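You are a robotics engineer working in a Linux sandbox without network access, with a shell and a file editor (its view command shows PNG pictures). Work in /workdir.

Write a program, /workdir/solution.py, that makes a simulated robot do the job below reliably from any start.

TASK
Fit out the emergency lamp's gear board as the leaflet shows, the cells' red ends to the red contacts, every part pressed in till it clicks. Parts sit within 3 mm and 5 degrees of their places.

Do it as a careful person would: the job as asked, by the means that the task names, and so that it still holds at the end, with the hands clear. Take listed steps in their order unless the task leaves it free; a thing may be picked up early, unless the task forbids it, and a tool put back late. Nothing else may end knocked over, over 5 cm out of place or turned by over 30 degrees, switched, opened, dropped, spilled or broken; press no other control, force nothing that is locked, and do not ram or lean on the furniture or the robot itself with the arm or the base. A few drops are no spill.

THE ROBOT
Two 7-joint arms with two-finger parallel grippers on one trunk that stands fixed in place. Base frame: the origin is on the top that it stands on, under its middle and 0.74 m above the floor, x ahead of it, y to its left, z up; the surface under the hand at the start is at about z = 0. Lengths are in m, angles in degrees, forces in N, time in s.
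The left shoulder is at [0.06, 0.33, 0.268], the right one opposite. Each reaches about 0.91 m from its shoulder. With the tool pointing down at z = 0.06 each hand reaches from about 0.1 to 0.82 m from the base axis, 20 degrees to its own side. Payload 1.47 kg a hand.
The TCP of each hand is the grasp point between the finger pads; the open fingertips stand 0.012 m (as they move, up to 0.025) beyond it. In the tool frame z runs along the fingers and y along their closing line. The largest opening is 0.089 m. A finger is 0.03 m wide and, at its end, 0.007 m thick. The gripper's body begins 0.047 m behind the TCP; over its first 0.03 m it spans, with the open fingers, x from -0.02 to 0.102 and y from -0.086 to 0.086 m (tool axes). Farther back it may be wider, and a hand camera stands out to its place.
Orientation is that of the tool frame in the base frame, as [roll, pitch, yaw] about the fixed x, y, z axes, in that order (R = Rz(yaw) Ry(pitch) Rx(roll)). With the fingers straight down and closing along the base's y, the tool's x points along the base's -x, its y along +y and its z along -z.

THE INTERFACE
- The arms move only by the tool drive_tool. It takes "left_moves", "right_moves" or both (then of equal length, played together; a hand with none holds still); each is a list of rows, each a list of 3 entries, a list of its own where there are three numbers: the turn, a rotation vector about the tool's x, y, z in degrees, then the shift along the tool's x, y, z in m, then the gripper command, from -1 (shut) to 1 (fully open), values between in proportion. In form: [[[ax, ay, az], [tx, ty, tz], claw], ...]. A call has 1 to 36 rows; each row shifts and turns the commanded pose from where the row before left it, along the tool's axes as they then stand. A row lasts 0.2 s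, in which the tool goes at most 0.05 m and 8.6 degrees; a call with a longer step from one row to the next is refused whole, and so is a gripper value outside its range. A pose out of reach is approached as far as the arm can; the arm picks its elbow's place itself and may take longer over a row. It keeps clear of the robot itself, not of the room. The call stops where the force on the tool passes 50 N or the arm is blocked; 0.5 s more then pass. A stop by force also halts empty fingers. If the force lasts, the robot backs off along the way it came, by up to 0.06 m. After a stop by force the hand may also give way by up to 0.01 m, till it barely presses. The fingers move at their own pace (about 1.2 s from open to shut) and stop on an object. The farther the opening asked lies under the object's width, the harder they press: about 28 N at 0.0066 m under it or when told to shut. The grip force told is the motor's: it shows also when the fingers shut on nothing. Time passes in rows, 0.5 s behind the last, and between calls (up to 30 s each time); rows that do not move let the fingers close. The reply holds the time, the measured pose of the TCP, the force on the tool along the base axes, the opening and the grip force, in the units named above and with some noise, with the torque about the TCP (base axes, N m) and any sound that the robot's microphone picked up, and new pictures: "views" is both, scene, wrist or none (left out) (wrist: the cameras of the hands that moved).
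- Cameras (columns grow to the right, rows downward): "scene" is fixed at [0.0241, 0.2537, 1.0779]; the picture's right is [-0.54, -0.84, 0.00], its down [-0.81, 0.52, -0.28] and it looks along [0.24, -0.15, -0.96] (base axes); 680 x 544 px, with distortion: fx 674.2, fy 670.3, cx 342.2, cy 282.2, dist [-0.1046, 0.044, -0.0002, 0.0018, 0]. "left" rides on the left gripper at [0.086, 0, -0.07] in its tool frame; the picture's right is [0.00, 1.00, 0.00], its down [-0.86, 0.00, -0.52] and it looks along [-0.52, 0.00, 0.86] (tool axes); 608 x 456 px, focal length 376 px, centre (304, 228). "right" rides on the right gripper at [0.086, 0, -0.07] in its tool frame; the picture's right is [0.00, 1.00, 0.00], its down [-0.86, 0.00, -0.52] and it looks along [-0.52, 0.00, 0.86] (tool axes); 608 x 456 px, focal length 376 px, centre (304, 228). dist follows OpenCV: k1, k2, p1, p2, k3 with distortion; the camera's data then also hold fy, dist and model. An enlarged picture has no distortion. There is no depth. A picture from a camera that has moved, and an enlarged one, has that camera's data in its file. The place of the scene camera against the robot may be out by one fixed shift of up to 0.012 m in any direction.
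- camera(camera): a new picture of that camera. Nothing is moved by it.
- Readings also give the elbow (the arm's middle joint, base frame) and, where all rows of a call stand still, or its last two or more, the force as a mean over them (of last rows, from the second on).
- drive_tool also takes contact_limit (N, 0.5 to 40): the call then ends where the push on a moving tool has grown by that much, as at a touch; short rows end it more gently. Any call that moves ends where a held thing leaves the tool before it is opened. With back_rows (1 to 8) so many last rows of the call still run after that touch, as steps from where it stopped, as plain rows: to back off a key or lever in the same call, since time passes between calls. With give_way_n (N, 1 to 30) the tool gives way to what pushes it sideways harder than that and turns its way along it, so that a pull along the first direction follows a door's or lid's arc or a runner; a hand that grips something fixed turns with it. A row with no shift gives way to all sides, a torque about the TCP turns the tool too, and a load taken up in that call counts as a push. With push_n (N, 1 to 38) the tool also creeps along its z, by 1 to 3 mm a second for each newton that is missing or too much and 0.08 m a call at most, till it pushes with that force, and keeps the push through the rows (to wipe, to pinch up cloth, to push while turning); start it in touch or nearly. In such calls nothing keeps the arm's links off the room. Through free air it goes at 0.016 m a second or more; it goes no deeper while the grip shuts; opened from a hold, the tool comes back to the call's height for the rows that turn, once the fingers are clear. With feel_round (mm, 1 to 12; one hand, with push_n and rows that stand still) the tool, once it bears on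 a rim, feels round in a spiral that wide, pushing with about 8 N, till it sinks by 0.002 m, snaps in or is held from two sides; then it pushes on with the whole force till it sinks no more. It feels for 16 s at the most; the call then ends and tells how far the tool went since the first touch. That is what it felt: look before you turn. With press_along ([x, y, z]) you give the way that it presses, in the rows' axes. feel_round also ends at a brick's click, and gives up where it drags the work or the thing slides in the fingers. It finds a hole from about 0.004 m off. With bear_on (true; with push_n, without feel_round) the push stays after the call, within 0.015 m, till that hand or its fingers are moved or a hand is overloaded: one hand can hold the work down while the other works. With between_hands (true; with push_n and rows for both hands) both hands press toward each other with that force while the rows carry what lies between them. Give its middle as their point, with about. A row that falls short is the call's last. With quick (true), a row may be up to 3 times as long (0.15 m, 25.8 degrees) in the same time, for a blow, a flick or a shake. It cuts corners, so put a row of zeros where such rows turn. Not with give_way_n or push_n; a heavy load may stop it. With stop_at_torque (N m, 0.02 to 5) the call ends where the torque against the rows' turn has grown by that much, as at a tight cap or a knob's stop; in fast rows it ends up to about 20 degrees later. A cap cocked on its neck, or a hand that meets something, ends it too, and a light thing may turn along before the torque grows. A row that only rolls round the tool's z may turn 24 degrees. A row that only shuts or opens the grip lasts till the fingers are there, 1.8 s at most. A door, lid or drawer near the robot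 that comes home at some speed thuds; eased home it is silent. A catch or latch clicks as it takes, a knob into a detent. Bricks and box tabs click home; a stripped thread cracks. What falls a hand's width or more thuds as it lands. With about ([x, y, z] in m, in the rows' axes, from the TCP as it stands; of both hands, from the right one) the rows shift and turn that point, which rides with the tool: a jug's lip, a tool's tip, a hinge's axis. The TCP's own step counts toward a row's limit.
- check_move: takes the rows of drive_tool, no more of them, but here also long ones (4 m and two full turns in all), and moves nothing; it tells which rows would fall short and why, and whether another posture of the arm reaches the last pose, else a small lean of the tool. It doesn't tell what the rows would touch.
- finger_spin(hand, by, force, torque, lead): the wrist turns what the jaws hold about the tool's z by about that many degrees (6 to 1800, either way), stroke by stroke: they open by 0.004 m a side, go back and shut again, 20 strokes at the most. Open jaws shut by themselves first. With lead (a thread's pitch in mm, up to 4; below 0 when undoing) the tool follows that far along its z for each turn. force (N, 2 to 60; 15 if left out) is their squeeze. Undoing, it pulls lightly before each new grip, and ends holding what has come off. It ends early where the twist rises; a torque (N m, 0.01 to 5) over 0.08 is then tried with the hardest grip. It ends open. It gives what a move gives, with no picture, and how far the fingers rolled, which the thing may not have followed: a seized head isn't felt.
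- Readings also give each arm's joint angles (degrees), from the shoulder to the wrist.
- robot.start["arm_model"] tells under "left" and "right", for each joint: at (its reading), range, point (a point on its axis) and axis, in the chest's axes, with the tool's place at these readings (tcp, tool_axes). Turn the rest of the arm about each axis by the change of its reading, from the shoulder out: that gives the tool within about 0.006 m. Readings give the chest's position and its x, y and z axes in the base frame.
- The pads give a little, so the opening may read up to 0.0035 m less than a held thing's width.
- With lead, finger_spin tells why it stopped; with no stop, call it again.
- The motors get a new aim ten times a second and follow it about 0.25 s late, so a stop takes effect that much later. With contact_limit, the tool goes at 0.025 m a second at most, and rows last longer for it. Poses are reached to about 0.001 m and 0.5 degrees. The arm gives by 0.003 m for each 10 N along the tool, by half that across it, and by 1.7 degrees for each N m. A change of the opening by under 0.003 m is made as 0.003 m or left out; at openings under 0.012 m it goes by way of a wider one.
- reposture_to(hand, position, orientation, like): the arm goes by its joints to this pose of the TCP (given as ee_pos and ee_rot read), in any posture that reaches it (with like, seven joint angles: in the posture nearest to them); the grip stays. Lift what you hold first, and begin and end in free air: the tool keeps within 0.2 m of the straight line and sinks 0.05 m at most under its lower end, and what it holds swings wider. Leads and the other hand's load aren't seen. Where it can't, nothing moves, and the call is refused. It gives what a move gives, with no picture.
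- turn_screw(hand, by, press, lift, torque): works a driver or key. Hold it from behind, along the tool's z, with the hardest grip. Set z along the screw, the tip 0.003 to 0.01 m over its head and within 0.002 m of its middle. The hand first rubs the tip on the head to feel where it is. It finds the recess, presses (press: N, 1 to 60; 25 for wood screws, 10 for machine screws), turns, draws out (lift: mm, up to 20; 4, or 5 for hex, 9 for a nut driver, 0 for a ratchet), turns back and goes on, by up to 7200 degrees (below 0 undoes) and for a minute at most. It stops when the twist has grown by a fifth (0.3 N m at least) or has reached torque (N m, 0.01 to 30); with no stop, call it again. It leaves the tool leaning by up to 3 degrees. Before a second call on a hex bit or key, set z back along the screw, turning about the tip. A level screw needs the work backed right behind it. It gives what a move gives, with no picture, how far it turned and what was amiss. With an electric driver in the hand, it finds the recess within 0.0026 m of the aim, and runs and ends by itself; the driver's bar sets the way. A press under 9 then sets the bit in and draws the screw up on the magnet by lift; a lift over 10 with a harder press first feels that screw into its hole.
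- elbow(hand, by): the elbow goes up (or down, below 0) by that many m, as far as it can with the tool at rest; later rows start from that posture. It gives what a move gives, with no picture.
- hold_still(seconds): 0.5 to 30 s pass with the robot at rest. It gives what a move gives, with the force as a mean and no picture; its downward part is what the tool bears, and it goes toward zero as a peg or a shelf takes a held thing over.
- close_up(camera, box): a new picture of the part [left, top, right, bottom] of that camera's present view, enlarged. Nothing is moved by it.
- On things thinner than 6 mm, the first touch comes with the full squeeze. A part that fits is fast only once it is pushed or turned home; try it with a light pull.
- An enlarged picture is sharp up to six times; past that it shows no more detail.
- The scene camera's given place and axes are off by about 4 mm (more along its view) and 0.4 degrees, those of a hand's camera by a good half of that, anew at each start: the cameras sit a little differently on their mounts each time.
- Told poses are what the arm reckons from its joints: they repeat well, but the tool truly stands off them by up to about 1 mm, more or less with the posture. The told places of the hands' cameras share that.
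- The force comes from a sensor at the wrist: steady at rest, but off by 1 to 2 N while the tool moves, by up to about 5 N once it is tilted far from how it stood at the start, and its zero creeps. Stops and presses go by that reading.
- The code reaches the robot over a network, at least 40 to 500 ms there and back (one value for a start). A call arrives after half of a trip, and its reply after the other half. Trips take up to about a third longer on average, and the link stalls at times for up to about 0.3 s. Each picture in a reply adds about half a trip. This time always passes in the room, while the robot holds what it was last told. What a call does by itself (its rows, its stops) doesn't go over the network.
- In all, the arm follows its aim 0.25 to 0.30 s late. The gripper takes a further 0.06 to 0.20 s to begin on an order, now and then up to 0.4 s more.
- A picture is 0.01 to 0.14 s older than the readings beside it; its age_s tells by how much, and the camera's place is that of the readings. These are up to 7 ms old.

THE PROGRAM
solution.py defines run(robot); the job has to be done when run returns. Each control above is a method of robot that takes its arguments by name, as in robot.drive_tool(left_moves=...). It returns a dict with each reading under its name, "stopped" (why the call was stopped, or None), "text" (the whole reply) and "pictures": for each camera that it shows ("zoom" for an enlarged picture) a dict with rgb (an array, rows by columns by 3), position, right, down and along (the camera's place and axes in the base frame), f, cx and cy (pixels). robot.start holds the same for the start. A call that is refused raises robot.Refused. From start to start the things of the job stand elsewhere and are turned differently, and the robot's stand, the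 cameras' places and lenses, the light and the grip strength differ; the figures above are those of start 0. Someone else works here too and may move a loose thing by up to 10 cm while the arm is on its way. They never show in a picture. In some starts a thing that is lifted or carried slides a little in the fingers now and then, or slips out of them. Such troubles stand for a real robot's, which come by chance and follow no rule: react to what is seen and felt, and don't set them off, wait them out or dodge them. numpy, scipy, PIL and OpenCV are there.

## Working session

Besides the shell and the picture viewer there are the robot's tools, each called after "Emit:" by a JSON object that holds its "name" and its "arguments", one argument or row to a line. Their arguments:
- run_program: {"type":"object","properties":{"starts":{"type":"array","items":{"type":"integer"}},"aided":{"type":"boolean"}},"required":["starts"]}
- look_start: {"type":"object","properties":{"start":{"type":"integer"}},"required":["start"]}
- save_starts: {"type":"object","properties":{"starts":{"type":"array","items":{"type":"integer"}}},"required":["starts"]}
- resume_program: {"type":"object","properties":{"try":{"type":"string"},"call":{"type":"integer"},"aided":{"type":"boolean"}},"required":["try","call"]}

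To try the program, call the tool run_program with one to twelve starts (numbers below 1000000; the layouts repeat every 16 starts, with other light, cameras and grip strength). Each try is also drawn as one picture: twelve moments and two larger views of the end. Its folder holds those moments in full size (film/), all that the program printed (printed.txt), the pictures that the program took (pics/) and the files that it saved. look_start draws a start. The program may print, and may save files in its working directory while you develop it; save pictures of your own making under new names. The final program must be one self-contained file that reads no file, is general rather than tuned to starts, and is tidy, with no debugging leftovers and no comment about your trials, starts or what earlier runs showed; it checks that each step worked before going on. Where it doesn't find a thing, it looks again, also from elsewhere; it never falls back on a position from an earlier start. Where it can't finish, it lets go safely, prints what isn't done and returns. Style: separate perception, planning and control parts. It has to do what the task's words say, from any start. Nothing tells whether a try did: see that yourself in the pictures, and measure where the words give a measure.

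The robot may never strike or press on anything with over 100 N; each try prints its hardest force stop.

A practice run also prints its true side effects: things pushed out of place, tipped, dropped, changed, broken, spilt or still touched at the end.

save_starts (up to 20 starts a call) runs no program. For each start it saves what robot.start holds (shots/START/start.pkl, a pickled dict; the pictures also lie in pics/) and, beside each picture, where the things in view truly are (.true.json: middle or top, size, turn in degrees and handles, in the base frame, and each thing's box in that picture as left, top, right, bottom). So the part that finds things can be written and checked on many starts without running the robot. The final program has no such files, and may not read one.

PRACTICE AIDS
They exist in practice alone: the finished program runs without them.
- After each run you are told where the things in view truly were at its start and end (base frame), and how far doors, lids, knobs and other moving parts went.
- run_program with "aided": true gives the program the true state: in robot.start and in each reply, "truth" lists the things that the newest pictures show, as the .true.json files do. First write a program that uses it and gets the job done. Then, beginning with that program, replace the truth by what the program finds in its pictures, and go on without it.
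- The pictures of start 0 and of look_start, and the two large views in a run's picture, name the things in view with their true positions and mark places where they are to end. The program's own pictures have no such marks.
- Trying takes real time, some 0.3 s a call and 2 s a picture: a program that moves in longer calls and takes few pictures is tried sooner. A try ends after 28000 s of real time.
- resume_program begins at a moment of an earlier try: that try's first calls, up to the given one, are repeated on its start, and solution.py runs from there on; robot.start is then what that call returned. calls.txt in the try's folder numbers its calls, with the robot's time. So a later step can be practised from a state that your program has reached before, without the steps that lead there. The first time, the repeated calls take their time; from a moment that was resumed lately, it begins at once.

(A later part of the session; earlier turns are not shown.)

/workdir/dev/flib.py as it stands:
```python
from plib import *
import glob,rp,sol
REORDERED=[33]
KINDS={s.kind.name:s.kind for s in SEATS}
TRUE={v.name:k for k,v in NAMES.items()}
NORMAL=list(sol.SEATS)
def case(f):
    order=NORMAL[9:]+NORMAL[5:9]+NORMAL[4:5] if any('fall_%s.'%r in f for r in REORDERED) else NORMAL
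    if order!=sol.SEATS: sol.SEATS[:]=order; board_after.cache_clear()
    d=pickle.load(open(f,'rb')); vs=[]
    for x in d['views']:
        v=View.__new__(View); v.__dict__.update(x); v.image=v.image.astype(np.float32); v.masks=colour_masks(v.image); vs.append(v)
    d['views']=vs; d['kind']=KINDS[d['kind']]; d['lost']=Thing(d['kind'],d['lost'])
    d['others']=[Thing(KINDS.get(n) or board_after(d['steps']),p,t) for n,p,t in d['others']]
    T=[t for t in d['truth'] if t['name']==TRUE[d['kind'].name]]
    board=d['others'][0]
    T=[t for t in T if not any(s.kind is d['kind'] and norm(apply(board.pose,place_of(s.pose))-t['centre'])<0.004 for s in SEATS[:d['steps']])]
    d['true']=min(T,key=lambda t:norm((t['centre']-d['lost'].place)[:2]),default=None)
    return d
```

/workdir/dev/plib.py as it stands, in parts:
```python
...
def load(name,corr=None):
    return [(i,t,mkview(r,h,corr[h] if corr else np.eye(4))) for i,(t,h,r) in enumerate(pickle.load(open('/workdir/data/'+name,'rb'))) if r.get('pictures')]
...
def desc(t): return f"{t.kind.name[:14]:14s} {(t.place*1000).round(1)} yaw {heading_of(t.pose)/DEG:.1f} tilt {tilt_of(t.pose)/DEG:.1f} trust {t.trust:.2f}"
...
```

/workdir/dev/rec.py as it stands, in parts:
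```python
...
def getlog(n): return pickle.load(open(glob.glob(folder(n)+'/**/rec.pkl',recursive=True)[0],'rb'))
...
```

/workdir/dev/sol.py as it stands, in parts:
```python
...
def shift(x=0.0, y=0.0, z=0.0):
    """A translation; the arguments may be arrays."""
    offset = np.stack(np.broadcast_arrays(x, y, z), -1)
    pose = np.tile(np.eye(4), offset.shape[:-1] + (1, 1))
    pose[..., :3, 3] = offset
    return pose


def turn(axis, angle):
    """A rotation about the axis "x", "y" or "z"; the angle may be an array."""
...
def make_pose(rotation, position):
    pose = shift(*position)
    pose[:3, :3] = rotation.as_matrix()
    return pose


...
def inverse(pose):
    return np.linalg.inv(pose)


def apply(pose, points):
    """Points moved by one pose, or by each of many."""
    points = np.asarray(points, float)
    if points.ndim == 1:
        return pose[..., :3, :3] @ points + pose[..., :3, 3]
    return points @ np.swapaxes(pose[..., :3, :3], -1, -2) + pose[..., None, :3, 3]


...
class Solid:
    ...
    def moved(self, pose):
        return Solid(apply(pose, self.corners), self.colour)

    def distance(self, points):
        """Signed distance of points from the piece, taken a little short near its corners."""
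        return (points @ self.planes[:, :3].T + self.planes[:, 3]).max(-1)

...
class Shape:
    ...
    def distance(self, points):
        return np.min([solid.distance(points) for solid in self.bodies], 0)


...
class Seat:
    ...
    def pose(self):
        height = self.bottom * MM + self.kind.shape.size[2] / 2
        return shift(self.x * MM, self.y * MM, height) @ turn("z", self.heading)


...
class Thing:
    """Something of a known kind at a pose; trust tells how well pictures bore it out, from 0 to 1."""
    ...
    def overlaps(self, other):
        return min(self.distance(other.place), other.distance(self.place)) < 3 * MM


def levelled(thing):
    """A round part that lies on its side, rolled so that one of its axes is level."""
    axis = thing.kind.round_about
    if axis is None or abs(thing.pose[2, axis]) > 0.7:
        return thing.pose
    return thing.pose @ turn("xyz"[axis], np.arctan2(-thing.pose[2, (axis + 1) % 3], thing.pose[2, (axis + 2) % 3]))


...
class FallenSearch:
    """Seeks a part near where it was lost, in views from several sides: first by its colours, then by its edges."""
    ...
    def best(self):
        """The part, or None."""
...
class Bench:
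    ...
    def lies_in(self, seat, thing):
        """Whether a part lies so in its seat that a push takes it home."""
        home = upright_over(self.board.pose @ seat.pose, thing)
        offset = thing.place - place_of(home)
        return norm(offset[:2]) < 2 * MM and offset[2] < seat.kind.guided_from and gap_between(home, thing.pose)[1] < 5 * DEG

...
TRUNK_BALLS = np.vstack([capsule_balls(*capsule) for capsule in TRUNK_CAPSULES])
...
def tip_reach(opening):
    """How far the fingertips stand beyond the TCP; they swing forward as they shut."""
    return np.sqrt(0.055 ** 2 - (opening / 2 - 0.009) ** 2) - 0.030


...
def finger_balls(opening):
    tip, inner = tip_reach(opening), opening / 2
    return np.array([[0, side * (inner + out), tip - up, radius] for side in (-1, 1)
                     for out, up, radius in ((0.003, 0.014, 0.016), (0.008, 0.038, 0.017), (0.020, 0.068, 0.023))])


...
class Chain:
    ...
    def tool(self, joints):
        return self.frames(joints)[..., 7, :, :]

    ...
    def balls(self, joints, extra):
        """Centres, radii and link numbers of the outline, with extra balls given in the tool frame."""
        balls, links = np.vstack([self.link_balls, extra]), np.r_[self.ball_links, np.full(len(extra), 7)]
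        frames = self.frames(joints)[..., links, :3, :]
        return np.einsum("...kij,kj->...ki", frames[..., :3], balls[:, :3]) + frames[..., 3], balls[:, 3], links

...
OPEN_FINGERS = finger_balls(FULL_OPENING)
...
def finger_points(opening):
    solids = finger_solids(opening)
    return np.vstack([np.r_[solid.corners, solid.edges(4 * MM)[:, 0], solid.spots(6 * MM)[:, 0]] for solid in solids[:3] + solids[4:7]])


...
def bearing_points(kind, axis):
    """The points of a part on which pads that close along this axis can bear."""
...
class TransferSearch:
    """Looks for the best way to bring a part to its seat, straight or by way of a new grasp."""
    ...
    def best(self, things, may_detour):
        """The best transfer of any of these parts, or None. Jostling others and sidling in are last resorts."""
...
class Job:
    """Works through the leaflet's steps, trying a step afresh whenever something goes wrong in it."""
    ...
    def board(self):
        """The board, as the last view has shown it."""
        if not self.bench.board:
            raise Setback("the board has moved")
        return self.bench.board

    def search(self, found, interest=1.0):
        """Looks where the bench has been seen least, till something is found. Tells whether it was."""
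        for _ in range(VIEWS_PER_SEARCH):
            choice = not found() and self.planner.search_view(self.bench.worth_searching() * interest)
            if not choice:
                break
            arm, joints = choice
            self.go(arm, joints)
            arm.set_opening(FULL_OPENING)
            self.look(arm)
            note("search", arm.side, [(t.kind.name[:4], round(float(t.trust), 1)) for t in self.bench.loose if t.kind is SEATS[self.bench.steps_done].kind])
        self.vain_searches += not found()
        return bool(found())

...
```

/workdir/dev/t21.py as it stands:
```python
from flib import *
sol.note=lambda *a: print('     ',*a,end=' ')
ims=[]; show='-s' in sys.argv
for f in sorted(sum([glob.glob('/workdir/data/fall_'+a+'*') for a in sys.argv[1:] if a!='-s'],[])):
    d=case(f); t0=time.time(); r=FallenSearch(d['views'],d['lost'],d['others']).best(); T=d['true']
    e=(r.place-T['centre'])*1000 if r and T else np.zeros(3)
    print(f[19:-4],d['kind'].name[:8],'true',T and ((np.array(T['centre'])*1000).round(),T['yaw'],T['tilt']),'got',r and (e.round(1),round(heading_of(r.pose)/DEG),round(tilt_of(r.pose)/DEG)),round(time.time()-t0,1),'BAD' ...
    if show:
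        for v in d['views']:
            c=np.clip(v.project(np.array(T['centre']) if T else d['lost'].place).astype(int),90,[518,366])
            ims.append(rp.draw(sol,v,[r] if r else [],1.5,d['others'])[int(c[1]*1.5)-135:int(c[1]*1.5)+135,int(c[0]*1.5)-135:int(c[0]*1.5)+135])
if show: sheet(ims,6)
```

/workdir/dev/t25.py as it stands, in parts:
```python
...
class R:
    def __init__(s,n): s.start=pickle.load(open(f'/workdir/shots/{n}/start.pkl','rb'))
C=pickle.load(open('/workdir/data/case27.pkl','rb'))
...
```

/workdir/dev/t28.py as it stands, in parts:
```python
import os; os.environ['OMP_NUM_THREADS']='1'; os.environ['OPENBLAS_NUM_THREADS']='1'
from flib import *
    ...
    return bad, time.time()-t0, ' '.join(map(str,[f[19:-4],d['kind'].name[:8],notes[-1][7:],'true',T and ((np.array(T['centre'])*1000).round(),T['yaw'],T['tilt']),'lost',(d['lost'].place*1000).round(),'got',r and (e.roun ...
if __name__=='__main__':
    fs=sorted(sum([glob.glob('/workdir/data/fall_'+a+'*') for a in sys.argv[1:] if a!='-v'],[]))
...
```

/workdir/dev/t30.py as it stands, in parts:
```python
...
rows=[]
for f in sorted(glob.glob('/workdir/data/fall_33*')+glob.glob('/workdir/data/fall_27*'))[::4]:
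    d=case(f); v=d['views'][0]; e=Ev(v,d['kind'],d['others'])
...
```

```bash
cd /workdir/dev && cat > t31.py <<'EOF'
"""graspability of the recorded fallen parts"""
import os; os.environ['OMP_NUM_THREADS']='1'; os.environ['OPENBLAS_NUM_THREADS']='1'
from flib import *
from multiprocessing import Pool
cv2.setNumThreads(1); sol.note=lambda *a: None
class R:
    def __init__(s,n): s.start=pickle.load(open(f'/workdir/shots/{n}/start.pkl','rb'))
def setup(steps,others):
    job=Job(R(27)); P=job.planner; b=job.bench
    b.steps_done=steps; b.leaflet=LEAFLET.moved(shift(0.52)); b.board=others[0]; b.loose=list(others[1:])
    b.bare=(b.board.distance(MAP.reshape(-1,3)+[0,0,0.005])>0).reshape(MAP.shape[:2])&(MAP[...,0]<0.5)&(abs(MAP[...,1])<0.45)&(MAP[...,0]>0.1)
    for a in job.arms: a.joints=P.parked[a]; a.pose=a.chain.tool(a.joints)
    b.walls=np.array([0.725,0.6]); return job
def found(f):
    c=f.replace('fall_','found_'); d=case(f)
    if not os.path.exists(c):
        r=FallenSearch(d['views'],d['lost'],d['others']).best(); pickle.dump(r and (r.pose,r.trust),open(c,'wb'))
    r=pickle.load(open(c,'rb')); return d, r and Thing(d['kind'],*r)
def one(f):
    d,t=found(f)
    if not t: return 0,f[19:-4]+' not found'
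    job=setup(d['steps'],d['others']); job.bench.loose=[x for x in job.bench.loose if not x.overlaps(t)]+[t]
    if job.bench.lies_in(sol.SEATS[d['steps']],t): return 0,f[19:-4]+' in seat'
    t0=time.time(); tr=TransferSearch(job.planner,sol.SEATS[d['steps']]).best([t],True)
    s=f[19:-4]+' '+desc(t)+f' board {(apply(inverse(job.bench.board.pose),t.place)*1000).round()} {time.time()-t0:.0f}s '
    return (0,s+f'{tr.arm.side} seat {tr.to_seat} open {(tr.opening-tr.grasp.width)/MM:.0f} lean {tr.grasp.lean/DEG:.0f} cost {tr.cost:.1f}') if tr else (1,s+'NONE')
if __name__=='__main__':
    fs=sorted(sum([glob.glob('/workdir/data/fall_'+a+'*') for a in sys.argv[1:] if a!='-v'],[]))
    Rs=Pool(2).map(one,fs,4)
    for b,s in Rs:
        if b or '-v' in sys.argv: print(s)
    print(sum(r[0] for r in Rs),'of',len(Rs))
EOF
timeout 570 python t31.py 2 3 -v > /tmp/t31.txt; grep -c . /tmp/t31.txt; grep -E 'NONE| of |cost [1-9][0-9]\.' /tmp/t31.txt
```

```text
145
26.10_0111 cell           [221.8 -78.1  19.7] yaw 20.2 tilt 48.1 trust 0.98 board [-74. -12.  20.] 11s NONE
33.33_0411 wide terminal  [182.6  85.   21.3] yaw -87.4 tilt 178.2 trust 0.98 board [-16. -24.  22.] 10s NONE
33.39_0035 button cap     [416.3 -35.1  19.2] yaw 18.3 tilt 88.1 trust 1.00 board [79.  6. 19.] 1s right seat False open 8 lean -15 cost 18.7
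33.39_0496 relay          [ 354.1 -451.    13.8] yaw -145.1 tilt 90.3 trust 1.00 board [  87. -416.   14.] 3s right seat False open 14 lean 0 cost 15.8
33.39_0514 relay          [ 354.3 -450.9   13.9] yaw -126.8 tilt 90.1 trust 0.99 board [  87. -416.   14.] 3s right seat False open 14 lean 0 cost 15.8
33.39_0530 relay          [ 354.3 -450.9   13.9] yaw -171.3 tilt 90.8 trust 1.00 board [  87. -416.   14.] 2s right seat False open 14 lean 0 cost 15.8
33.39_0641 mains fuse     [347.6 -26.2  24.4] yaw 160.7 tilt 88.6 trust 0.92 board [10.  2. 24.] 4s right seat False open 14 lean -15 cost 11.6
33.39_0718 battery fuse   [387.1 -29.5  24.8] yaw -16.3 tilt 90.7 trust 0.89 board [50.  6. 25.] 5s right seat False open 14 lean -15 cost 11.7
33.40_0214 narrow termina [235.  -37.   19.4] yaw 133.7 tilt 91.8 trust 0.99 board [ 86. -19.  19.] 3s left seat False open 14 lean 45 cost 15.6
33.40_0234 narrow termina [234.4 -37.   19. ] yaw 30.1 tilt 94.0 trust 0.84 board [ 87. -19.  19.] 4s left seat False open 14 lean 45 cost 16.1
33.40_0320 narrow termina [235.  -36.5  20. ] yaw 27.9 tilt 90.2 trust 0.97 board [ 86. -19.  20.] 3s left seat False open 14 lean 45 cost 15.7
33.40_0471 relay          [272.4 -43.2  21.3] yaw -151.6 tilt 90.4 trust 0.95 board [82. 19. 21.] 17s NONE
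33.40_0576 relay          [272.8 -43.2  20.4] yaw 172.8 tilt 89.0 trust 0.91 board [82. 19. 21.] 17s NONE
33.41_0139 medium termina [142.9 121.4  28.1] yaw 111.6 tilt 179.7 trust 0.86 board [ 59. -49.  28.] 2s left seat False open 14 lean -15 cost 17.8
33.41_0288 narrow termina [ 166.8 -369.9    8.8] yaw -120.5 tilt 80.5 trust 0.97 board [102. 441.  11.] 2s left seat False open 14 lean 0 cost 19.8
33.43_0062 button cap     [183.3  22.   17.7] yaw 46.2 tilt 179.6 trust 1.00 board [101. -18.  18.] 1s right seat False open 14 lean 0 cost 19.0
33.43_0329 relay          [ 93.  -68.7  14.7] yaw -68.1 tilt 46.7 trust 0.97 board [17. 78. 14.] 3s left seat False open 14 lean 60 cost 12.1
33.43_0450 mains fuse     [ 242.9 -366.8   11.6] yaw -55.1 tilt 89.9 trust 1.00 board [-291.  -50.   12.] 2s left seat False open 14 lean 0 cost 17.1
33.43_0558 battery fuse   [165.8 -10.2  26.2] yaw -83.6 tilt 114.2 trust 0.92 board [70.  1. 26.] 2s right seat False open 14 lean -15 cost 12.2
33.46_0256 relay          [403.2  20.7  25.6] yaw 40.3 tilt 103.3 trust 0.99 board [ 9. 25. 25.] 2s right seat False open 14 lean 45 cost 11.2
33.46_0359 relay          [ 366.  -109.2    8. ] yaw 50.2 tilt 90.5 trust 0.99 board [143.   3.   8.] 2s left seat False open 8 lean 45 cost 13.5
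33.46_0502 battery fuse   [350.8 -39.5  22.8] yaw -141.3 tilt 179.7 trust 0.99 board [ 75. -20.  23.] 12s left seat False open 8 lean 52 cost 23.9
33.50_0158 medium termina [228.8 153.6  19.2] yaw -92.6 tilt 91.9 trust 0.99 board [ 31. -21.  19.] 1s right seat False open 14 lean -15 cost 10.3
33.50_0202 medium termina [369.2  -8.6  10.7] yaw -125.5 tilt 86.1 trust 0.74 board [-183.   -9.   11.] 2s right seat False open 8 lean -15 cost 10.3
33.50_0391 narrow termina [172.3 240.1  11.8] yaw -150.4 tilt 117.6 trust 0.99 board [132. -42.  12.] 3s right seat False open 14 lean 60 cost 23.4
33.50_0511 relay          [119.4 105.8   8.9] yaw 49.7 tilt 90.7 trust 0.98 board [73. 90.  9.] 4s right seat False open 8 lean 60 cost 11.8
33.50_0732 battery fuse   [200.   95.   21.5] yaw 22.7 tilt 82.6 trust 0.97 board [ 9. 39. 22.] 2s right seat False open 14 lean -15 cost 17.9
33.50_0759 battery fuse   [150.  -25.5   7.5] yaw 59.4 tilt 91.6 trust 0.99 board [-42. 160.   7.] 2s left seat False open 14 lean 0 cost 16.6
33.50_0863 charger module [ 231.5 -372.5   14.8] yaw -82.1 tilt 89.3 trust 0.78 board [-347.  345.   16.] 2s left seat False open 14 lean 0 cost 18.1
33.59_0069 button cap     [135.5  86.7   6.6] yaw -95.4 tilt 177.5 trust 0.97 board [169.  24.   7.] 1s right seat False open 14 lean 0 cost 16.7
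33.59_0137 button cap     [ 349.6 -118.5    6.7] yaw -127.3 tilt 178.8 trust 0.99 board [ -50. -175.    7.] 1s left seat False open 14 lean 0 cost 16.4
33.59_0206 button cap     [300.3  74.7   7.2] yaw -34.9 tilt 178.4 trust 0.99 board [ 146. -139.    7.] 1s right seat False open 14 lean 0 cost 16.5
33.59_0357 button cap     [299.4  74.5   7. ] yaw -41.5 tilt 179.0 trust 0.99 board [ 146. -138.    7.] 1s right seat False open 14 lean 0 cost 16.5
33.59_0436 button cap     [323.8  -0.4   7.1] yaw 28.1 tilt 179.1 trust 1.00 board [  70. -157.    7.] 1s left seat False open 14 lean 0 cost 16.5
33.59_0671 button cap     [299.1 -24.4   6.8] yaw -36.9 tilt 179.4 trust 1.00 board [  47. -131.    7.] 1s left seat False open 14 lean 0 cost 16.5
33.59_0731 button cap     [299.6  49.7   7.1] yaw -103.0 tilt 178.8 trust 1.00 board [ 121. -137.    7.] 1s right seat False open 14 lean 0 cost 16.5
33.59_0929 button cap     [299.4 -23.6   7.2] yaw 83.6 tilt 178.3 trust 0.99 board [  48. -131.    7.] 1s left seat False open 14 lean 0 cost 16.5
33.68_0117 medium termina [319.9  66.6  20.7] yaw 90.4 tilt 70.3 trust 0.95 board [ -5. -22.  21.] 3s right seat False open 14 lean -15 cost 11.5
33.68_0194 wide terminal  [ 201.5 -180.1   15.8] yaw 79.0 tilt 179.0 trust 0.99 board [ 239. -146.   16.] 2s right seat False open 14 lean -30 cost 17.2
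33.76_0095 button cap     [274.8  97.7   8.5] yaw -20.7 tilt 158.5 trust 1.00 board [170.   5.   9.] 1s right seat False open 14 lean 0 cost 16.7
33.76_0164 button cap     [ 377.4 -176.     6.5] yaw -33.9 tilt 178.8 trust 1.00 board [ -31. -208.    7.] 1s left seat False open 14 lean 0 cost 16.4
33.76_0267 button cap     [400.1 -49.9   7.2] yaw -16.1 tilt 178.4 trust 0.98 board [  92. -173.    7.] 1s left seat False open 14 lean 0 cost 16.4
33.76_0320 button cap     [349.7 -49.4   6.9] yaw -106.0 tilt 179.0 trust 1.00 board [  70. -127.    7.] 1s left seat False open 14 lean 0 cost 16.4
33.76_0374 button cap     [400.  -50.    6.4] yaw -30.7 tilt 179.0 trust 0.98 board [  92. -173.    7.] 1s left seat False open 14 lean 0 cost 16.4
33.76_0431 button cap     [350.1 -50.3   6.9] yaw -62.0 tilt 179.4 trust 1.00 board [  70. -128.    7.] 1s left seat False open 14 lean 0 cost 16.4
33.76_0489 button cap     [398.7 -49.    6.3] yaw -57.1 tilt 178.9 trust 1.00 board [  92. -171.    7.] 1s left seat False open 14 lean 0 cost 16.4
33.76_0563 button cap     [269.   32.9  18.4] yaw -80.5 tilt 87.5 trust 1.00 board [109. -20.  18.] 1s right seat False open 8 lean -15 cost 18.0
33.76_0665 medium termina [215.9 -66.1  26.2] yaw -167.9 tilt 160.8 trust 0.94 board [ -3. -15.  26.] 2s left seat False open 14 lean -15 cost 21.3
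33.76_0828 medium termina [215.3 -66.   25.8] yaw 12.3 tilt 161.0 trust 1.00 board [ -3. -15.  26.] 2s left seat False open 14 lean -15 cost 21.2
33.76_0984 narrow termina [303.5 -24.8  13.8] yaw -86.0 tilt 108.9 trust 0.98 board [ 72. -76.  14.] 1s left seat False open 8 lean -15 cost 16.4
4 of 144
```

```bash
cd /workdir && grep -n -E "SAB|found|Setback|no grasp|plan|pick|narrow" runs/033_start41/notes.txt | sed -n '/narrow/,$p' | head -30 | cut -c1-170; grep -c . runs/033_start41/notes.txt; cat runs/033_start41/printed.txt | head -20 | cut -c1-160; cd dev; python t21.py 26.10_0111 33.33_0411 33.40_0471 -s >/dev/null
```

```text
80:   276 SAB dropped narrow terminal block [ 204. -280.   79.]
81:Setback with the narrow terminal block: it slipped out of the fingers.
84:   288 found narrow terminal block [ 204. -280.   79.] (array([ 167.3, -370.4,   11.2]), 75, np.float64(0.94))
85:   288 plan left [ 167. -370.   11.] [62. 52. 22. 67.  0. 57. 51.] 18.9
86:   293 pick left [ 167.3 -370.4   11.2] -96 75 0.94 lean -15 cost 18.9 False
89:Setback with the narrow terminal block: it is not between the fingers.
91:   297 found narrow terminal block [ 167. -370.   11.] None
93:   303 plan right [ 168. -368.   15.] [-19. -32. -13. 168.  -0.  73.  14.] 23.2
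96:   313 plan left [ 168. -369.   11.] [79. 64.  3. 40. -2. 76. 60.] 19.5
106:Setback with the narrow terminal block: no grasp reaches it.
128:Setback with the narrow terminal block: it is nowhere to be seen.
131:   433 found narrow terminal block [314.  38.  15.] None
152:Setback with the narrow terminal block: it is nowhere to be seen.
155:   513 found narrow terminal block [149.  73.   0.] None
159:   521 plan right [ 167. -369.   15.] [-21. -31.   3. 168.   1.  73.  -3.] 22.5
162:   531 plan right [ 168. -369.   11.] [-20. -31.  -2. 168.  -0.  73.   1.] 19.9
169:   556 plan right [ 168. -369.   15.] [-24. -30.  -0. 167.   2.  73.   3.] 22.4
172:   564 plan left [ 168. -369.   12.] [79. 65.  2. 39. -2. 77. 58.] 19.8
183:Setback with the narrow terminal block: no grasp reaches it.
205:Setback with the narrow terminal block: it is nowhere to be seen.
208:   695 found narrow terminal block [305. 151.  15.] None
220:Setback with the narrow terminal block: no grasp reaches it.
242:Setback with the narrow terminal block: it is nowhere to be seen.
245:   815 found narrow terminal block [316.  49.  15.] None
252:   838 plan left [ 168. -370.   11.] [79. 66.  3. 37. -2. 78. 60.] 20.0
265:   892 plan right [ 167. -370.   15.] [-23. -31.   3. 168.   1.  73.  -2.] 22.1
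279:   939 plan left [ 168. -369.   12.] [77. 65.  9. 38. -8. 78. 62.] 19.8
301:Setback with the narrow terminal block: it is nowhere to be seen.
303:Not done: narrow terminal block, relay, relay, mains fuse, battery fuse, charger module
303
version v075202
calls 1029 real 2277 cpu 300 home 3
button cap: it slipped out of the fingers. | medium terminal block: the right arm refused a move. | medium terminal block: it slipped out of the fingers. | narr
```

View /workdir/pics/a.png

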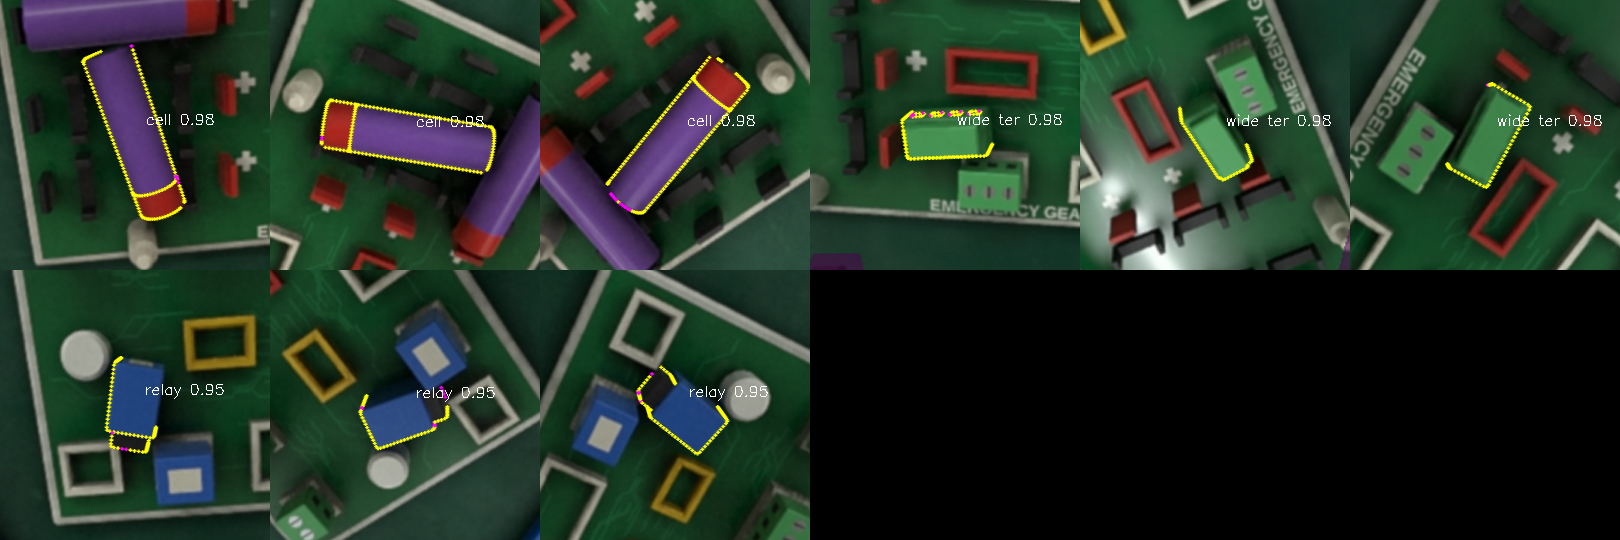

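```bash
cd /workdir/dev && cat > t32.py <<'EOF'
from t31 import *
for n in ['26.10_0111','33.33_0411','33.40_0471']:
    d,t=found(glob.glob('/workdir/data/fall_'+n+'*')[0]); job=setup(d['steps'],d['others']); b=job.bench
    kind=t.kind; size=kind.shape.size
    roll=inverse(t.pose)@levelled(t); upward=(t.pose@roll)[2,:3]; top=np.abs(upward).argmax(); up=np.eye(3)[top]*np.sign(upward[top])
    out=[]
    for axis in (k for k in range(3) if k!=top and size[k]<0.075):
        points,tip=bearing_points(kind,axis),tip_reach(size[axis])
        for lean,offset,depth in itertools.product((0,15,-15,30,-30,45,-45),np.arange(-1,1.01,0.1),(4,6,8,11,14)):
            closing=np.eye(3)[axis]; ahead=np.cross(up,closing)
            tips=ahead*offset*(size[3-top-axis]/2+12*MM)+up*(size[top]/2-depth*MM+FINGER_WIDTH/2*abs(np.sin(lean*DEG)))
            hold=make_pose(Rotation.from_matrix(np.transpose([ahead,closing,-up])),tips)@turn('y',lean*DEG)@shift(z=-tip)
            x,_,z=apply(inverse(hold),points).T; borne=((np.abs(x)<FINGER_WIDTH/2)&(z<tip-1.5*MM)).sum()
            if borne<3: continue
            tool=t.pose@roll@hold
            room=[b.board.distance(apply(tool,finger_points(size[axis]+g*MM))).min()/MM for g in (0,3,5,8)]
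            if room[1]>0: out.append((round(min(room[:2]),1),axis,lean,round(offset,1),depth,borne,np.round(room,1)))
    print(n,len(out))
    for o in sorted(out,key=lambda o:-min(o[0],1.5)*10-min(o[5],12))[:8]: print('  ',*o)
EOF
python t32.py
```

```text
26.10_0111 0
33.33_0411 17
   1.5 1 -45 -0.0 14 11 [1.6 1.5 1.4 1.4]
   1.0 1 45 0.8 14 12 [1.  1.2 1.3 1.5]
   0.9 1 30 0.6 14 13 [0.9 0.9 0.9 0.7]
   1.6 1 30 0.6 11 4 [1.7 1.6 1.5 1.2]
   1.5 1 30 0.7 11 4 [1.5 1.6 1.7 1.2]
   1.8 1 45 0.7 11 4 [1.9 1.8 1.8 1.7]
   2.4 1 45 0.8 11 4 [2.4 2.4 2.5 1.5]
   1.7 1 45 0.9 11 4 [1.7 1.8 2.  1.5]
33.40_0471 11
   0.3 2 30 0.6 8 13 [0.3 0.5 0.6 0.9]
   0.8 2 30 0.7 6 6 [0.8 1.  1.1 1.6]
   0.6 1 30 0.4 6 6 [ 0.9  0.6  0.4 -0. ]
   0.4 2 30 0.6 6 6 [0.4 0.7 0.8 1.1]
   0.6 1 15 0.3 4 3 [0.6 0.6 0.6 0.6]
   0.6 2 15 0.5 4 3 [0.6 0.7 1.1 1.7]
   0.6 2 15 0.6 4 3 [0.6 0.7 0.9 1.1]
   0.3 2 45 0.8 6 6 [0.3 0.5 0.6 0.9]
```

```bash
cd /workdir && for r in 50 46 76; do echo == $r; grep -n -E "short|brought|board off|board lost|stopped|heard|has moved|refused|no way" runs/033_start$r/notes.txt | cut -c1-230 | head -24; done; cat dev/calls.py | head -30
```

```text
== 50
11:Setback with the button cap: it can't be brought there as it is held.
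14:   48 board off 0.08
15:   48 board off 0.12
16:   48 board off 0.12
17:   48 board off 0.1
18:   48 board off 0.1
19:   48 board off 0.12
20:   48 board off 0.1
21:   48 board lost 0.42149253731343284
187:Setback with the relay: it can't be brought there as it is held.
== 46
171:   531 board off 0.15
172:   531 board off 0.33
173:   531 board off 0.17
== 76
18:   57 short 
19:Setback with the button cap: the right arm fell short.
23:   62 short 
24:Setback with the button cap: the right arm fell short.
29:   69 short 
30:Setback with the button cap: the right arm fell short.
import rec,sys,numpy as np
np.set_printoptions(suppress=True,linewidth=200)
n=sys.argv[1]; a,b=int(sys.argv[2]),int(sys.argv[3]); name=sys.argv[4] if len(sys.argv)>4 else None
log=rec.getlog(n)
for i in range(a,min(b+1,len(log))):
    f,k,r=log[i]
    side=k.get('hand') or k.get('camera') or ('left' if 'left_moves' in k else 'right')
    rows=k.get(side+'_moves'); d=f"{len(rows)} rows {(np.sum([x[1] for x in rows],0)*1000).round(1)} claw {rows[0][2]:.2f} {({a:b for a,b in k.items() if 'moves' not in a}) or ''}" if rows else str(np.round(k.get('like',[]),0))
    if not isinstance(r,dict): print(i,f,side,d,np.round(k.get('position',0),3),'REFUSED',r); continue
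    if side+'_ee_pos' not in r: print(i,f,k); continue
    extra=r['text'].split('time_s')[0].strip().replace('\n',' | ')
    T=[(t['centre'],t['yaw'],t['tilt']) for t in r.get('truth') or [] if name and name in t['name']]
    print(i,f[:5],side[0],d,'t',r['time_s'],(np.array(r[side+'_ee_pos'])*1000).round(1),'w',r[side+'_gripper_width'],'gf',r[side+'_gripper_force'],'F',r[side+'_contact_force'],r.get('heard') or '',extra[:170],T or '')
```

```bash
cd /workdir && sed -n 1,32p runs/033_start50/notes.txt | cut -c1-170; cd dev; python calls.py 33.50 30 49 board | cut -c1-260; sed -n 10,32p ../runs/033_start76/notes.txt | cut -c1-170;  python calls.py 33.76 52 63 cap | cut -c1-400
```

```text
   4 search left []
   9 search right []
   14 search left [('butt', 1.0)]
   14 plan left [302. 410.   6.] [-17. -32.  -1. 170.  -1.  41. 116.] 2.5
   23 calibration 1.3 [ 0.5  0.8 -1.3 -0.5  1.   0.2  0.  -0.1 -0.1 -0.1 -0.   0. ]
   23 mount [ 1.2  2.  -3.2 -0.2  0.3  0.1]
   28 pick left [307.1 410.7   7.3] -45 0 0.97 lean 0 cost 0.8 True
   32 refit 0.92 [-0.  -0.1 -0.2 -0.1  0.  -0.1]
   38 refit 0.0 [ 0.  0.  0.  0. -0.  0.]
   38 rival 1.0 [ 4.6 -0.  -1.2  0.  11.  -0. ] 2.8
Setback with the button cap: it can't be brought there as it is held.
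   38 at
   45 plan left [348. 153.   7.] [ 32. -12.  -0. 154.  -0.  37. 151.] 1.4
   48 board off 0.08
   48 board off 0.12
   48 board off 0.12
   48 board off 0.1
   48 board off 0.1
   48 board off 0.12
   48 board off 0.1
   48 board lost 0.42149253731343284
   51 search left [('butt', 0.9)]
   51 plan right [348. 153.   7.] [ 59.  27.   0. 105.  -0.  49.  -0.] 3.3
   62 calibration 0.9 [-0.6 -0.7  0.9 -0.3  0.3  0.2 -0.  -0.1  0.1 -0.6 -0.1 -0. ]
   62 mount [-1.6 -1.9  2.4 -0.1  0.1  0.1]
   66 pick right [349.1 155.4   9.5] -106 1 0.82 lean 0 cost 1.6 True
   70 refit 0.8 [ 0.3  0.2 -0.9 -0.1 -0.2 -0. ]
   70 rival 0.8 [ 1.  -0.2 -1.8 -0.3 -0.4 -0.2] 0.1
   76 SAB dropped button cap [352. 156.  75.]
Setback with the button cap: it slipped out of the fingers.
   76 at
   85 fallen 1.01 0.71 0.83
30 drive l 4 rows [ 0.2 -0.3 40. ] claw -0.32 {'contact_limit': 5} t 65.5 [306.2 410.4  52.6] w 0.0305 gf 0.0 F [-0.1, -0.2, 0.1]   [([0.214, 0.065, 0.022], 135.0, 0)]
31 drive l 5 rows [ 0.1 -0.  25. ] claw -0.32 {'contact_limit': 5} t 67.2 [306.7 410.6  27.6] w 0.0305 gf 0.1 F [-0.2, -0.3, 0.3]   [([0.214, 0.065, 0.022], 135.0, 0)]
32 close_up {'camera': 'left', 'box': [222, 244, 374, 358]}
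33 drive l 1 rows [0. 0. 0.] claw -1.00  t 69.2 [306.7 410.6  27.7] w 0.0157 gf 28.2 F [-0.3, -0.1, 0.4]   [([0.214, 0.065, 0.022], 135.0, 0)]
34 drive l 2 rows [ -0.1   0.  -25. ] claw -1.00  t 70.3 [306.3 410.6  53.4] w 0.0157 gf 27.4 F [0.2, 0.0, 0.1]   [([0.214, 0.065, 0.022], 135.0, 0)]
35 drive l 3 rows [ -0.2   0.3 -42.7] claw -1.00  t 71.7 [306.3 410.1  95.4] w 0.0157 gf 27.9 F [0.1, -0.1, 0.4]   [([0.214, 0.065, 0.022], 135.0, 0)]
36 repos l [ 17. -38.   9. 173.   9.  45. 123.] t 73.3 [273.7 229.   97. ] w 0.0157 gf 27.8 F [-0.4, -0.2, 0.2]   [([0.214, 0.065, 0.022], 135.0, 0)]
37 repos l [ 53. -45.  18. 176.  17.  49. 130.] t 75.0 [144.6 133.4  92.9] w 0.0157 gf 28.5 F [0.0, -0.1, 0.2]   [([0.214, 0.065, 0.022], 135.0, 0)]
38 drive l 1 rows [ 0. -0.  0.] claw -1.00 {'views': 'wrist'} t 76.0 [144.9 133.5  92.9] w 0.0157 gf 28.0 F [-0.2, -0.3, 0.1]   [([0.214, 0.065, 0.022], 135.0, 0)]
39 drive l 1 rows [ 0.   0.  -5.2] claw -1.00  t 77.8 [145.5 133.1  98.4] w 0.0157 gf 28.3 F [-0.2, -0.2, 0.2]   [([0.214, 0.065, 0.022], 135.0, 0)]
40 repos l [ 33. -18.  -4. 163.   9.  26. 141.] t 79.3 [345.5 157.4  95.3] w 0.0157 gf 28.0 F [-0.3, 0.8, 0.1]   [([0.214, 0.065, 0.022], 135.0, 0)]
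41 drive l 23 rows [12.8  0.  66.8] claw -1.00 {'contact_limit': 3} t 85.1 [344.9 158.5  27.8] w 0.0157 gf 27.7 F [0.2, 0.1, 0.7]   [([0.214, 0.065, 0.022], 135.0, 0)]
42 drive l 1 rows [ 0.  0. -0.] claw -0.53  t 86.9 [344.7 158.5  27.8] w 0.0208 gf 0.1 F [0.1, -0.1, 0.4]   [([0.214, 0.065, 0.022], 135.0, 0)]
43 drive l 1 rows [ 0.  0. -0.] claw -0.31  t 88.2 [344.6 158.5  27.7] w 0.0308 gf 0.1 F [0.1, 0.0, 0.0]   [([0.214, 0.065, 0.022], 135.0, 0)]
44 drive l 4 rows [-12.6  -0.  -66.1] claw -0.31  t 89.8 [345.3 158.7  94.8] w 0.0308 gf 0.0 F [-0.1, 0.3, -0.3]   [([0.214, 0.065, 0.022], 135.0, 0)]
45 drive l 1 rows [0. 0. 0.] claw -0.31 {'views': 'wrist'} t 90.8 [345.3 158.7  94.8] w 0.0308 gf 0.0 F [0.0, 0.4, 0.2]   [([0.214, 0.065, 0.022], 135.0, 0)]
46 repos l [ 32. -12.  -0. 154.  -0.  37. 151.] t 93.3 [348.1 153.7  92.6] w 0.0308 gf 0.0 F [-0.5, -0.4, -0.3]   [([0.223, 0.09, 0.022], 134.0, 0)]
47 drive l 1 rows [-0.  0.  0.] claw -0.32  t 94.2 [348.1 153.5  92.6] w 0.0308 gf 0.0 F [-0.2, -0.1, -0.2]   [([0.235, 0.116, 0.022], 134.0, 0)]
48 drive l 1 rows [-0.  0.  0.] claw -0.32 {'views': 'wrist'} t 95.2 [348.1 153.5  92.7] w 0.0308 gf 0.0 F [-0.1, -0.1, -0.3]   [([0.235, 0.116, 0.022], 134.0, 0)]
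49 repos l [ 57. -34.  38. 143.  -0.  65.  90.] t 98.9 [ 73.4  -0.6 233.5] w 0.0308 gf 0.1 F [0.9, -0.2, 0.5]   [([0.235, 0.116, 0.022], 134.0, 0)]
   30 not there 0.46
   30 plan right [118. 259.   7.] [  7.  51.  68. 137.   2.  -9. -68.] 11.2
   41 calibration 1.2 [-0.5 -0.1 -1.2 -0.9  0.1  0.1  0.1 -0.  -0.1  0.2  0.  -0. ]
   41 mount [-1.3 -0.2 -3.1 -0.3  0.   0. ]
   47 plan right [119. 259.   9.] [ 33.  29.  46. 126.   4.  11. 130.] 6.7
   51 not there 1.0
   51 plan right [187. 319.   7.] [ 80.  46.  -2.  72.   1.  62. 100.] 3.9
   55 pick right [187.9 319.6   7.7] -142 0 0.86 lean 0 cost 2.1 True
   57 short 
Setback with the button cap: the right arm fell short.
   57 at
   57 plan right [188. 320.   8.] [ 86.  47. -10.  72.   8.  62.  66.] 3.8
   60 pick right [188.2 320.    7.8] -86 0 0.83 lean 0 cost 2.3 True
   62 short 
Setback with the button cap: the right arm fell short.
   62 at
   62 plan right [188. 320.   8.] [79. 48. -1. 69.  1. 63. 44.] 4.6
   65 plan right [188. 320.   7.] [ 70.  47.  13.  72. -11.  62.  95.] 4.4
   67 pick right [188.1 319.8   7.8] -72 0 0.87 lean 0 cost 2.3 True
   69 short 
Setback with the button cap: the right arm fell short.
   69 at
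   69 plan right [188. 320.   8.] [ 58.  50.  31.  71. -26.  65. 103.] 4.6
52 repos r [ 60.  38.  16.  92.   8.  46. 100.] t 127.2 [199.9 284.8  78.2] w 0.0886 gf 0.0 F [0.7, -1.0, 0.3]   [([0.187, 0.32, 0.007], 37.0, 0)]
53 repos r [ 80.  46.  -2.  72.   1.  62. 100.] t 128.5 [187.9 319.3  92.4] w 0.0886 gf 0.0 F [0.4, 0.0, 0.3]   [([0.187, 0.32, 0.007], 37.0, 0)]
54 drive r 1 rows [0. 0. 0.] claw -0.32  t 130.2 [187.2 319.1  93.1] w 0.0295 gf 0.1 F [0.2, 0.0, 0.1]   [([0.187, 0.32, 0.007], 37.0, 0)]
55 drive r 1 rows [0. 0. 0.] claw -0.32 {'views': 'wrist'} t 131.0 [187.2 319.1  93. ] w 0.0295 gf 0.1 F [0.3, 0.0, 0.1]   [([0.187, 0.32, 0.007], 37.0, 0)]
56 drive r 1 rows [ 0.2 -0.6  0.1] claw -0.32  t 132.7 [188.  319.8  92.6] w 0.0295 gf 0.1 F [0.3, -0.1, 0.0]   [([0.187, 0.32, 0.007], 37.0, 0)]
57 drive r 4 rows [-0.  -0.  39.4] claw -0.32 {'contact_limit': 5} t 133.6 [188.  320.1  86.4] w 0.0295 gf 0.1 F [0.2, 0.3, 0.2]   [([0.187, 0.32, 0.007], 37.0, 0)]
58 drive r 1 rows [-0.   0.  -6.3] claw -0.32  t 134.7 [187.9 319.4  93. ] w 0.0295 gf 0.0 F [0.1, -0.1, 0.0]   [([0.187, 0.32, 0.007], 37.0, 0)]
59 repos r [ 86.  47. -10.  72.   8.  62.  66.] t 136.3 [187.9 319.5  93. ] w 0.0295 gf 0.1 F [0.3, -0.1, -0.2]   [([0.187, 0.32, 0.007], 37.0, 0)]
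60 drive r 1 rows [ 0. -0.  0.] claw -0.32 {'views': 'wrist'} t 137.1 [188.  319.4  92.6] w 0.0295 gf 0.0 F [0.3, 0.0, -0.2]   [([0.187, 0.32, 0.007], 37.0, 0)]
61 drive r 1 rows [ 0.2 -0.3 -0. ] claw -0.32  t 138.8 [187.8 320.1  92.6] w 0.0295 gf 0.0 F [0.2, -0.1, 0.4]   [([0.187, 0.32, 0.007], 37.0, 0)]
62 drive r 4 rows [-0.1 -0.  39.3] claw -0.32 {'contact_limit': 5} t 139.8 [188.5 319.9  86.4] w 0.0295 gf 0.0 F [0.2, 0.0, 0.2]   [([0.187, 0.32, 0.007], 37.0, 0)]
63 drive r 1 rows [-0.   0.  -6.3] claw -0.32  t 141.7 [188.  319.6  92.4] w 0.0295 gf 0.1 F [0.4, 0.0, 0.0]   [([0.187, 0.32, 0.007], 37.0, 0)]
```

```bash
cd /workdir/dev; sed -n 32,40p ../runs/033_start76/notes.txt | cut -c1-170; python - <<'EOF'
import rec
log=rec.getlog('33.76')
for i in (57,62,69): print(log[i][2]['text'][-330:].replace('\n',' | '), log[i][2]['stopped']); print(log[i][2]['left_joint angles'],log[i][2]['right_joint angles'])
EOF
python calls.py 33.76 70 78 cap | cut -c1-220; ls ../runs/033_start76/film | head -20
```

```text
   69 plan right [188. 320.   8.] [ 58.  50.  31.  71. -26.  65. 103.] 4.6
   72 pick right [188.3 319.8   7.7] -91 0 0.85 lean 0 cost 2.9 True
   76 refit 0.8 [-0.1  0.1 -0.5  0.  -0.1  0. ]
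   76 rival 0.81 [-0.1 -0.3 -0.9  0.2 -0.2  0.2] 0.0
   84 SAB dropped button cap [252.  40.  72.]
Setback with the button cap: it slipped out of the fingers.
   84 at
   95 fallen 0.93 1.0 0.71
   95 found button cap [252.  40.  72.] (array([274.6,  97. ,  10.4]), 18, np.float64(1.0))
59, -0.0851, 0.431] | right hand out of reach, approached as far as the arm can: row 1 (row 1: the arm would meet the robot's body; short by 0.004 m and 0.0 degrees) | right joints allow a turn about the tool's z of: [40.0, -70.0] | chest position: [-0.0001, -0.0, 0.2679] | chest axes: [[1.0, 0.0, 0.0], [0.0, 1.0, 0.0], [0.0, 0.0, 1.0]] None
[-8.8, -33.1, -0.6, 94.4, -0.5, 118.7, -9.8] [79.5, 46.7, -1.0, 72.1, 0.9, 61.2, 100.3]
9, -0.0821, 0.4301] | right hand out of reach, approached as far as the arm can: row 1 (row 1: the arm would meet the robot's body; short by 0.004 m and 0.0 degrees) | right joints allow a turn about the tool's z of: [70.0, -50.0] | chest position: [-0.0001, -0.0, 0.2679] | chest axes: [[1.0, 0.0, 0.0], [0.0, 1.0, 0.0], [0.0, 0.0, 1.0]] None
[-8.8, -33.1, -0.6, 94.4, -0.5, 118.7, -9.8] [84.9, 47.0, -9.2, 72.1, 7.7, 61.4, 70.8]
131, -0.0899, 0.4289] | right hand out of reach, approached as far as the arm can: row 2 (row 2: the arm would meet the robot's body; short by 0.01 m and 0.0 degrees) | right joints allow a turn about the tool's z of: [0.0, -10.0] | chest position: [-0.0001, -0.0, 0.2679] | chest axes: [[1.0, 0.0, 0.0], [0.0, 1.0, 0.0], [0.0, 0.0, 1.0]] None
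[-8.8, -33.1, -0.6, 94.4, -0.5, 118.7, -9.8] [71.1, 47.3, 11.9, 72.3, -10.1, 61.4, 95.8]
70 drive r 1 rows [ 0.  -0.  -7.4] claw -0.32  t 152.8 [188.1 319.6  92.2] w 0.0295 gf 0.1 F [0.2, -0.1, -0.1]   [([0.187, 0.32, 0.007], 37.0, 0)]
71 repos r [ 58.  50.  31.  71. -26.  65. 103.] t 154.1 [197.3 317.9  92.5] w 0.0295 gf 0.1 F [0.7, -0.1, 0.0]   [([0.187, 0.32, 0.007], 37.0, 0)]
72 drive r 1 rows [0. 0. 0.] claw -0.32 {'views': 'wrist'} t 154.9 [197.6 318.   92.6] w 0.0295 gf 0.1 F [0.3, -0.3, -0.1]   [([0.187, 0.32, 0.007], 37.0, 0)]
73 drive r 3 rows [-3.1 -1.4  0. ] claw -0.32  t 157.6 [194.8 319.5  92.8] w 0.0295 gf 0.1 F [0.4, -0.3, 0.1]   [([0.187, 0.32, 0.007], 37.0, 0)]
74 drive r 4 rows [-0.   0.  39.4] claw -0.32 {'contact_limit': 5} t 159.9 [194.7 320.   52.8] w 0.0295 gf 0.0 F [0.2, -0.3, 0.2]   [([0.187, 0.32, 0.007], 37.0, 0)]
75 drive r 5 rows [-0. -0. 25.] claw -0.32 {'contact_limit': 5} t 161.5 [194.7 319.6  27.4] w 0.0295 gf 0.0 F [0.4, -0.1, 0.0]   [([0.187, 0.32, 0.007], 37.0, 0)]
76 close_up {'camera': 'right', 'box': [231, 265, 383, 379]}
77 drive r 1 rows [0. 0. 0.] claw -1.00  t 163.3 [194.8 319.6  27.7] w 0.0158 gf 28.3 F [0.4, 0.0, 0.0]   [([0.187, 0.32, 0.007], 37.0, 0)]
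78 drive r 2 rows [  0.  -0. -25.] claw -1.00  t 164.4 [195.  319.7  53.3] w 0.0158 gf 28.0 F [0.2, -0.2, 0.0]   [([0.187, 0.32, 0.033], 37.0, 0)]
00_0s.png
01_60s.png
02_119s.png
03_191s.png
04_296s.png
05_459s.png
06_703s.png
07_867s.png
08_1072s.png
09_1333s.png
10_1639s.png
11_1963s.png
```

```bash
cd /workdir/dev; cat > _t.py <<'EOF'
from t31 import *
import rec
log=rec.getlog('33.76')
job=Job(R(0)); P=job.planner; a=job.arms[1]
for i in (57,62,69,72,74,75):
    r=log[i][2]; q=np.radians(r['right_joint angles']); o=np.radians(r['left_joint angles'])
    print(i,(P.room(a,q[None],finger_balls(0.03),other_joints=o)*1000).round(0))
    c,rad,l=a.chain.balls(q,finger_balls(0.03)); c2,rad2,l2=job.arms[0].chain.balls(o,OPEN_FINGERS)
    D=cdist(c,c2)-rad[:,None]-rad2; k=np.unravel_index(D.argmin(),D.shape); print('  other',l[k[0]],l2[k[1]],D.min().round(3),c[k[0]],c2[k[1]])
    D=cdist(c,TRUNK_BALLS[:,:3])-rad[:,None]-TRUNK_BALLS[:,3]; k=np.unravel_index(D.argmin(),D.shape); print('  trunk',l[k[0]],D.min().round(3),c[k[0]],TRUNK_BALLS[k[1]])
EOF
python _t.py; cat guard.py | head -40
```

```text
57 [[ 10.  94. 199. 133.   2.  56. 293.]]
  other 6 1 0.024 [0.1883 0.3203 0.2537] [0.0647 0.3005 0.268 ]
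  trunk 3 0.138 [ 0.1064 -0.085   0.4307] [-0.0815  0.      0.3733  0.028 ]
62 [[ 10.  92. 194. 118.   2.  54. 293.]]
  other 6 1 0.024 [0.1882 0.3202 0.254 ] [0.0647 0.3005 0.268 ]
  trunk 3 0.123 [ 0.0907 -0.082   0.4299] [-0.0815  0.      0.3733  0.028 ]
69 [[  8.  93. 195. 156.   1.  55. 293.]]
  other 6 1 0.023 [0.1873 0.3199 0.2519] [0.0647 0.3005 0.268 ]
  trunk 3 0.161 [ 0.1309 -0.0897  0.4289] [-0.0815  0.      0.3733  0.028 ]
72 [[ 15.  95. 191. 170.   9.  56. 293.]]
  other 6 1 0.031 [0.1965 0.3181 0.2594] [0.0647 0.3005 0.268 ]
  trunk 2 0.175 [ 0.0309 -0.2322  0.3257] [-0.0593  0.      0.2933  0.028 ]
74 [[-24.  92. 170. 168.   8.  55. 293.]]
  other 6 1 0.03 [0.1942 0.3198 0.2531] [0.0647 0.3005 0.268 ]
  trunk 2 0.173 [ 0.0326 -0.2292  0.3213] [-0.0593  0.      0.2933  0.028 ]
75 [[-50.  92. 156. 166.   7.  55. 293.]]
  other 6 1 0.029 [0.1941 0.3198 0.261 ] [0.0647 0.3005 0.268 ]
  trunk 2 0.171 [ 0.0329 -0.2277  0.3185] [-0.0593  0.      0.2933  0.028 ]
import rec,glob,pickle,sys,numpy as np,re
from sol import *
import sol
np.set_printoptions(suppress=True,linewidth=220)
ok=[];bad=[]
for d in sorted(glob.glob('/workdir/runs/*')):
    f=glob.glob(d+'/**/rec.pkl',recursive=True)
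    if not f: continue
    try: log=pickle.load(open(f[0],'rb'))
    except Exception as e: continue
    if 'arm_model' not in log[0][2]: continue
    start=log[0][2]; last=start
    for i,(fn,k,r) in enumerate(log):
        side=k.get('hand') or ('left' if 'left_moves' in k else 'right' if 'right_moves' in k else None)
        if not side: continue
        o='left' if side=='right' else 'right'
        if isinstance(r,str):
            if fn=='reposture_to' and 'like' in k: bad.append((d[14:],i,side,np.array(k['like'],float),np.array(last[o+'_joint angles']),'refused '+r[:40],np.array(last[side+'_joint angles'])))
            continue
        if side+'_joint angles' not in r: continue
        last=r
        m=re.search(r'out of reach.*',r['text'])
        (bad if m else ok).append((d[14:],i,side,np.array(r[side+'_joint angles']),np.array(r[o+'_joint angles']),m.group(0)[50:] if m else fn,r[side+'_gripper_width']))
pickle.dump((ok,bad,start),open('/workdir/data/guard.pkl','wb'))
print(len(ok))
seen=set()
for b in bad:
    key=(b[0],tuple(b[3].round(0)))
    if key in seen: continue
    seen.add(key); ch=Chain(b[2],start); print(b[0],b[1],b[2],b[3].round(0),(ch.tool(b[3]*DEG)[:3,3]*1000).round(),b[5][:110],b[6].round() if 'refused' in b[5] else '')
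```

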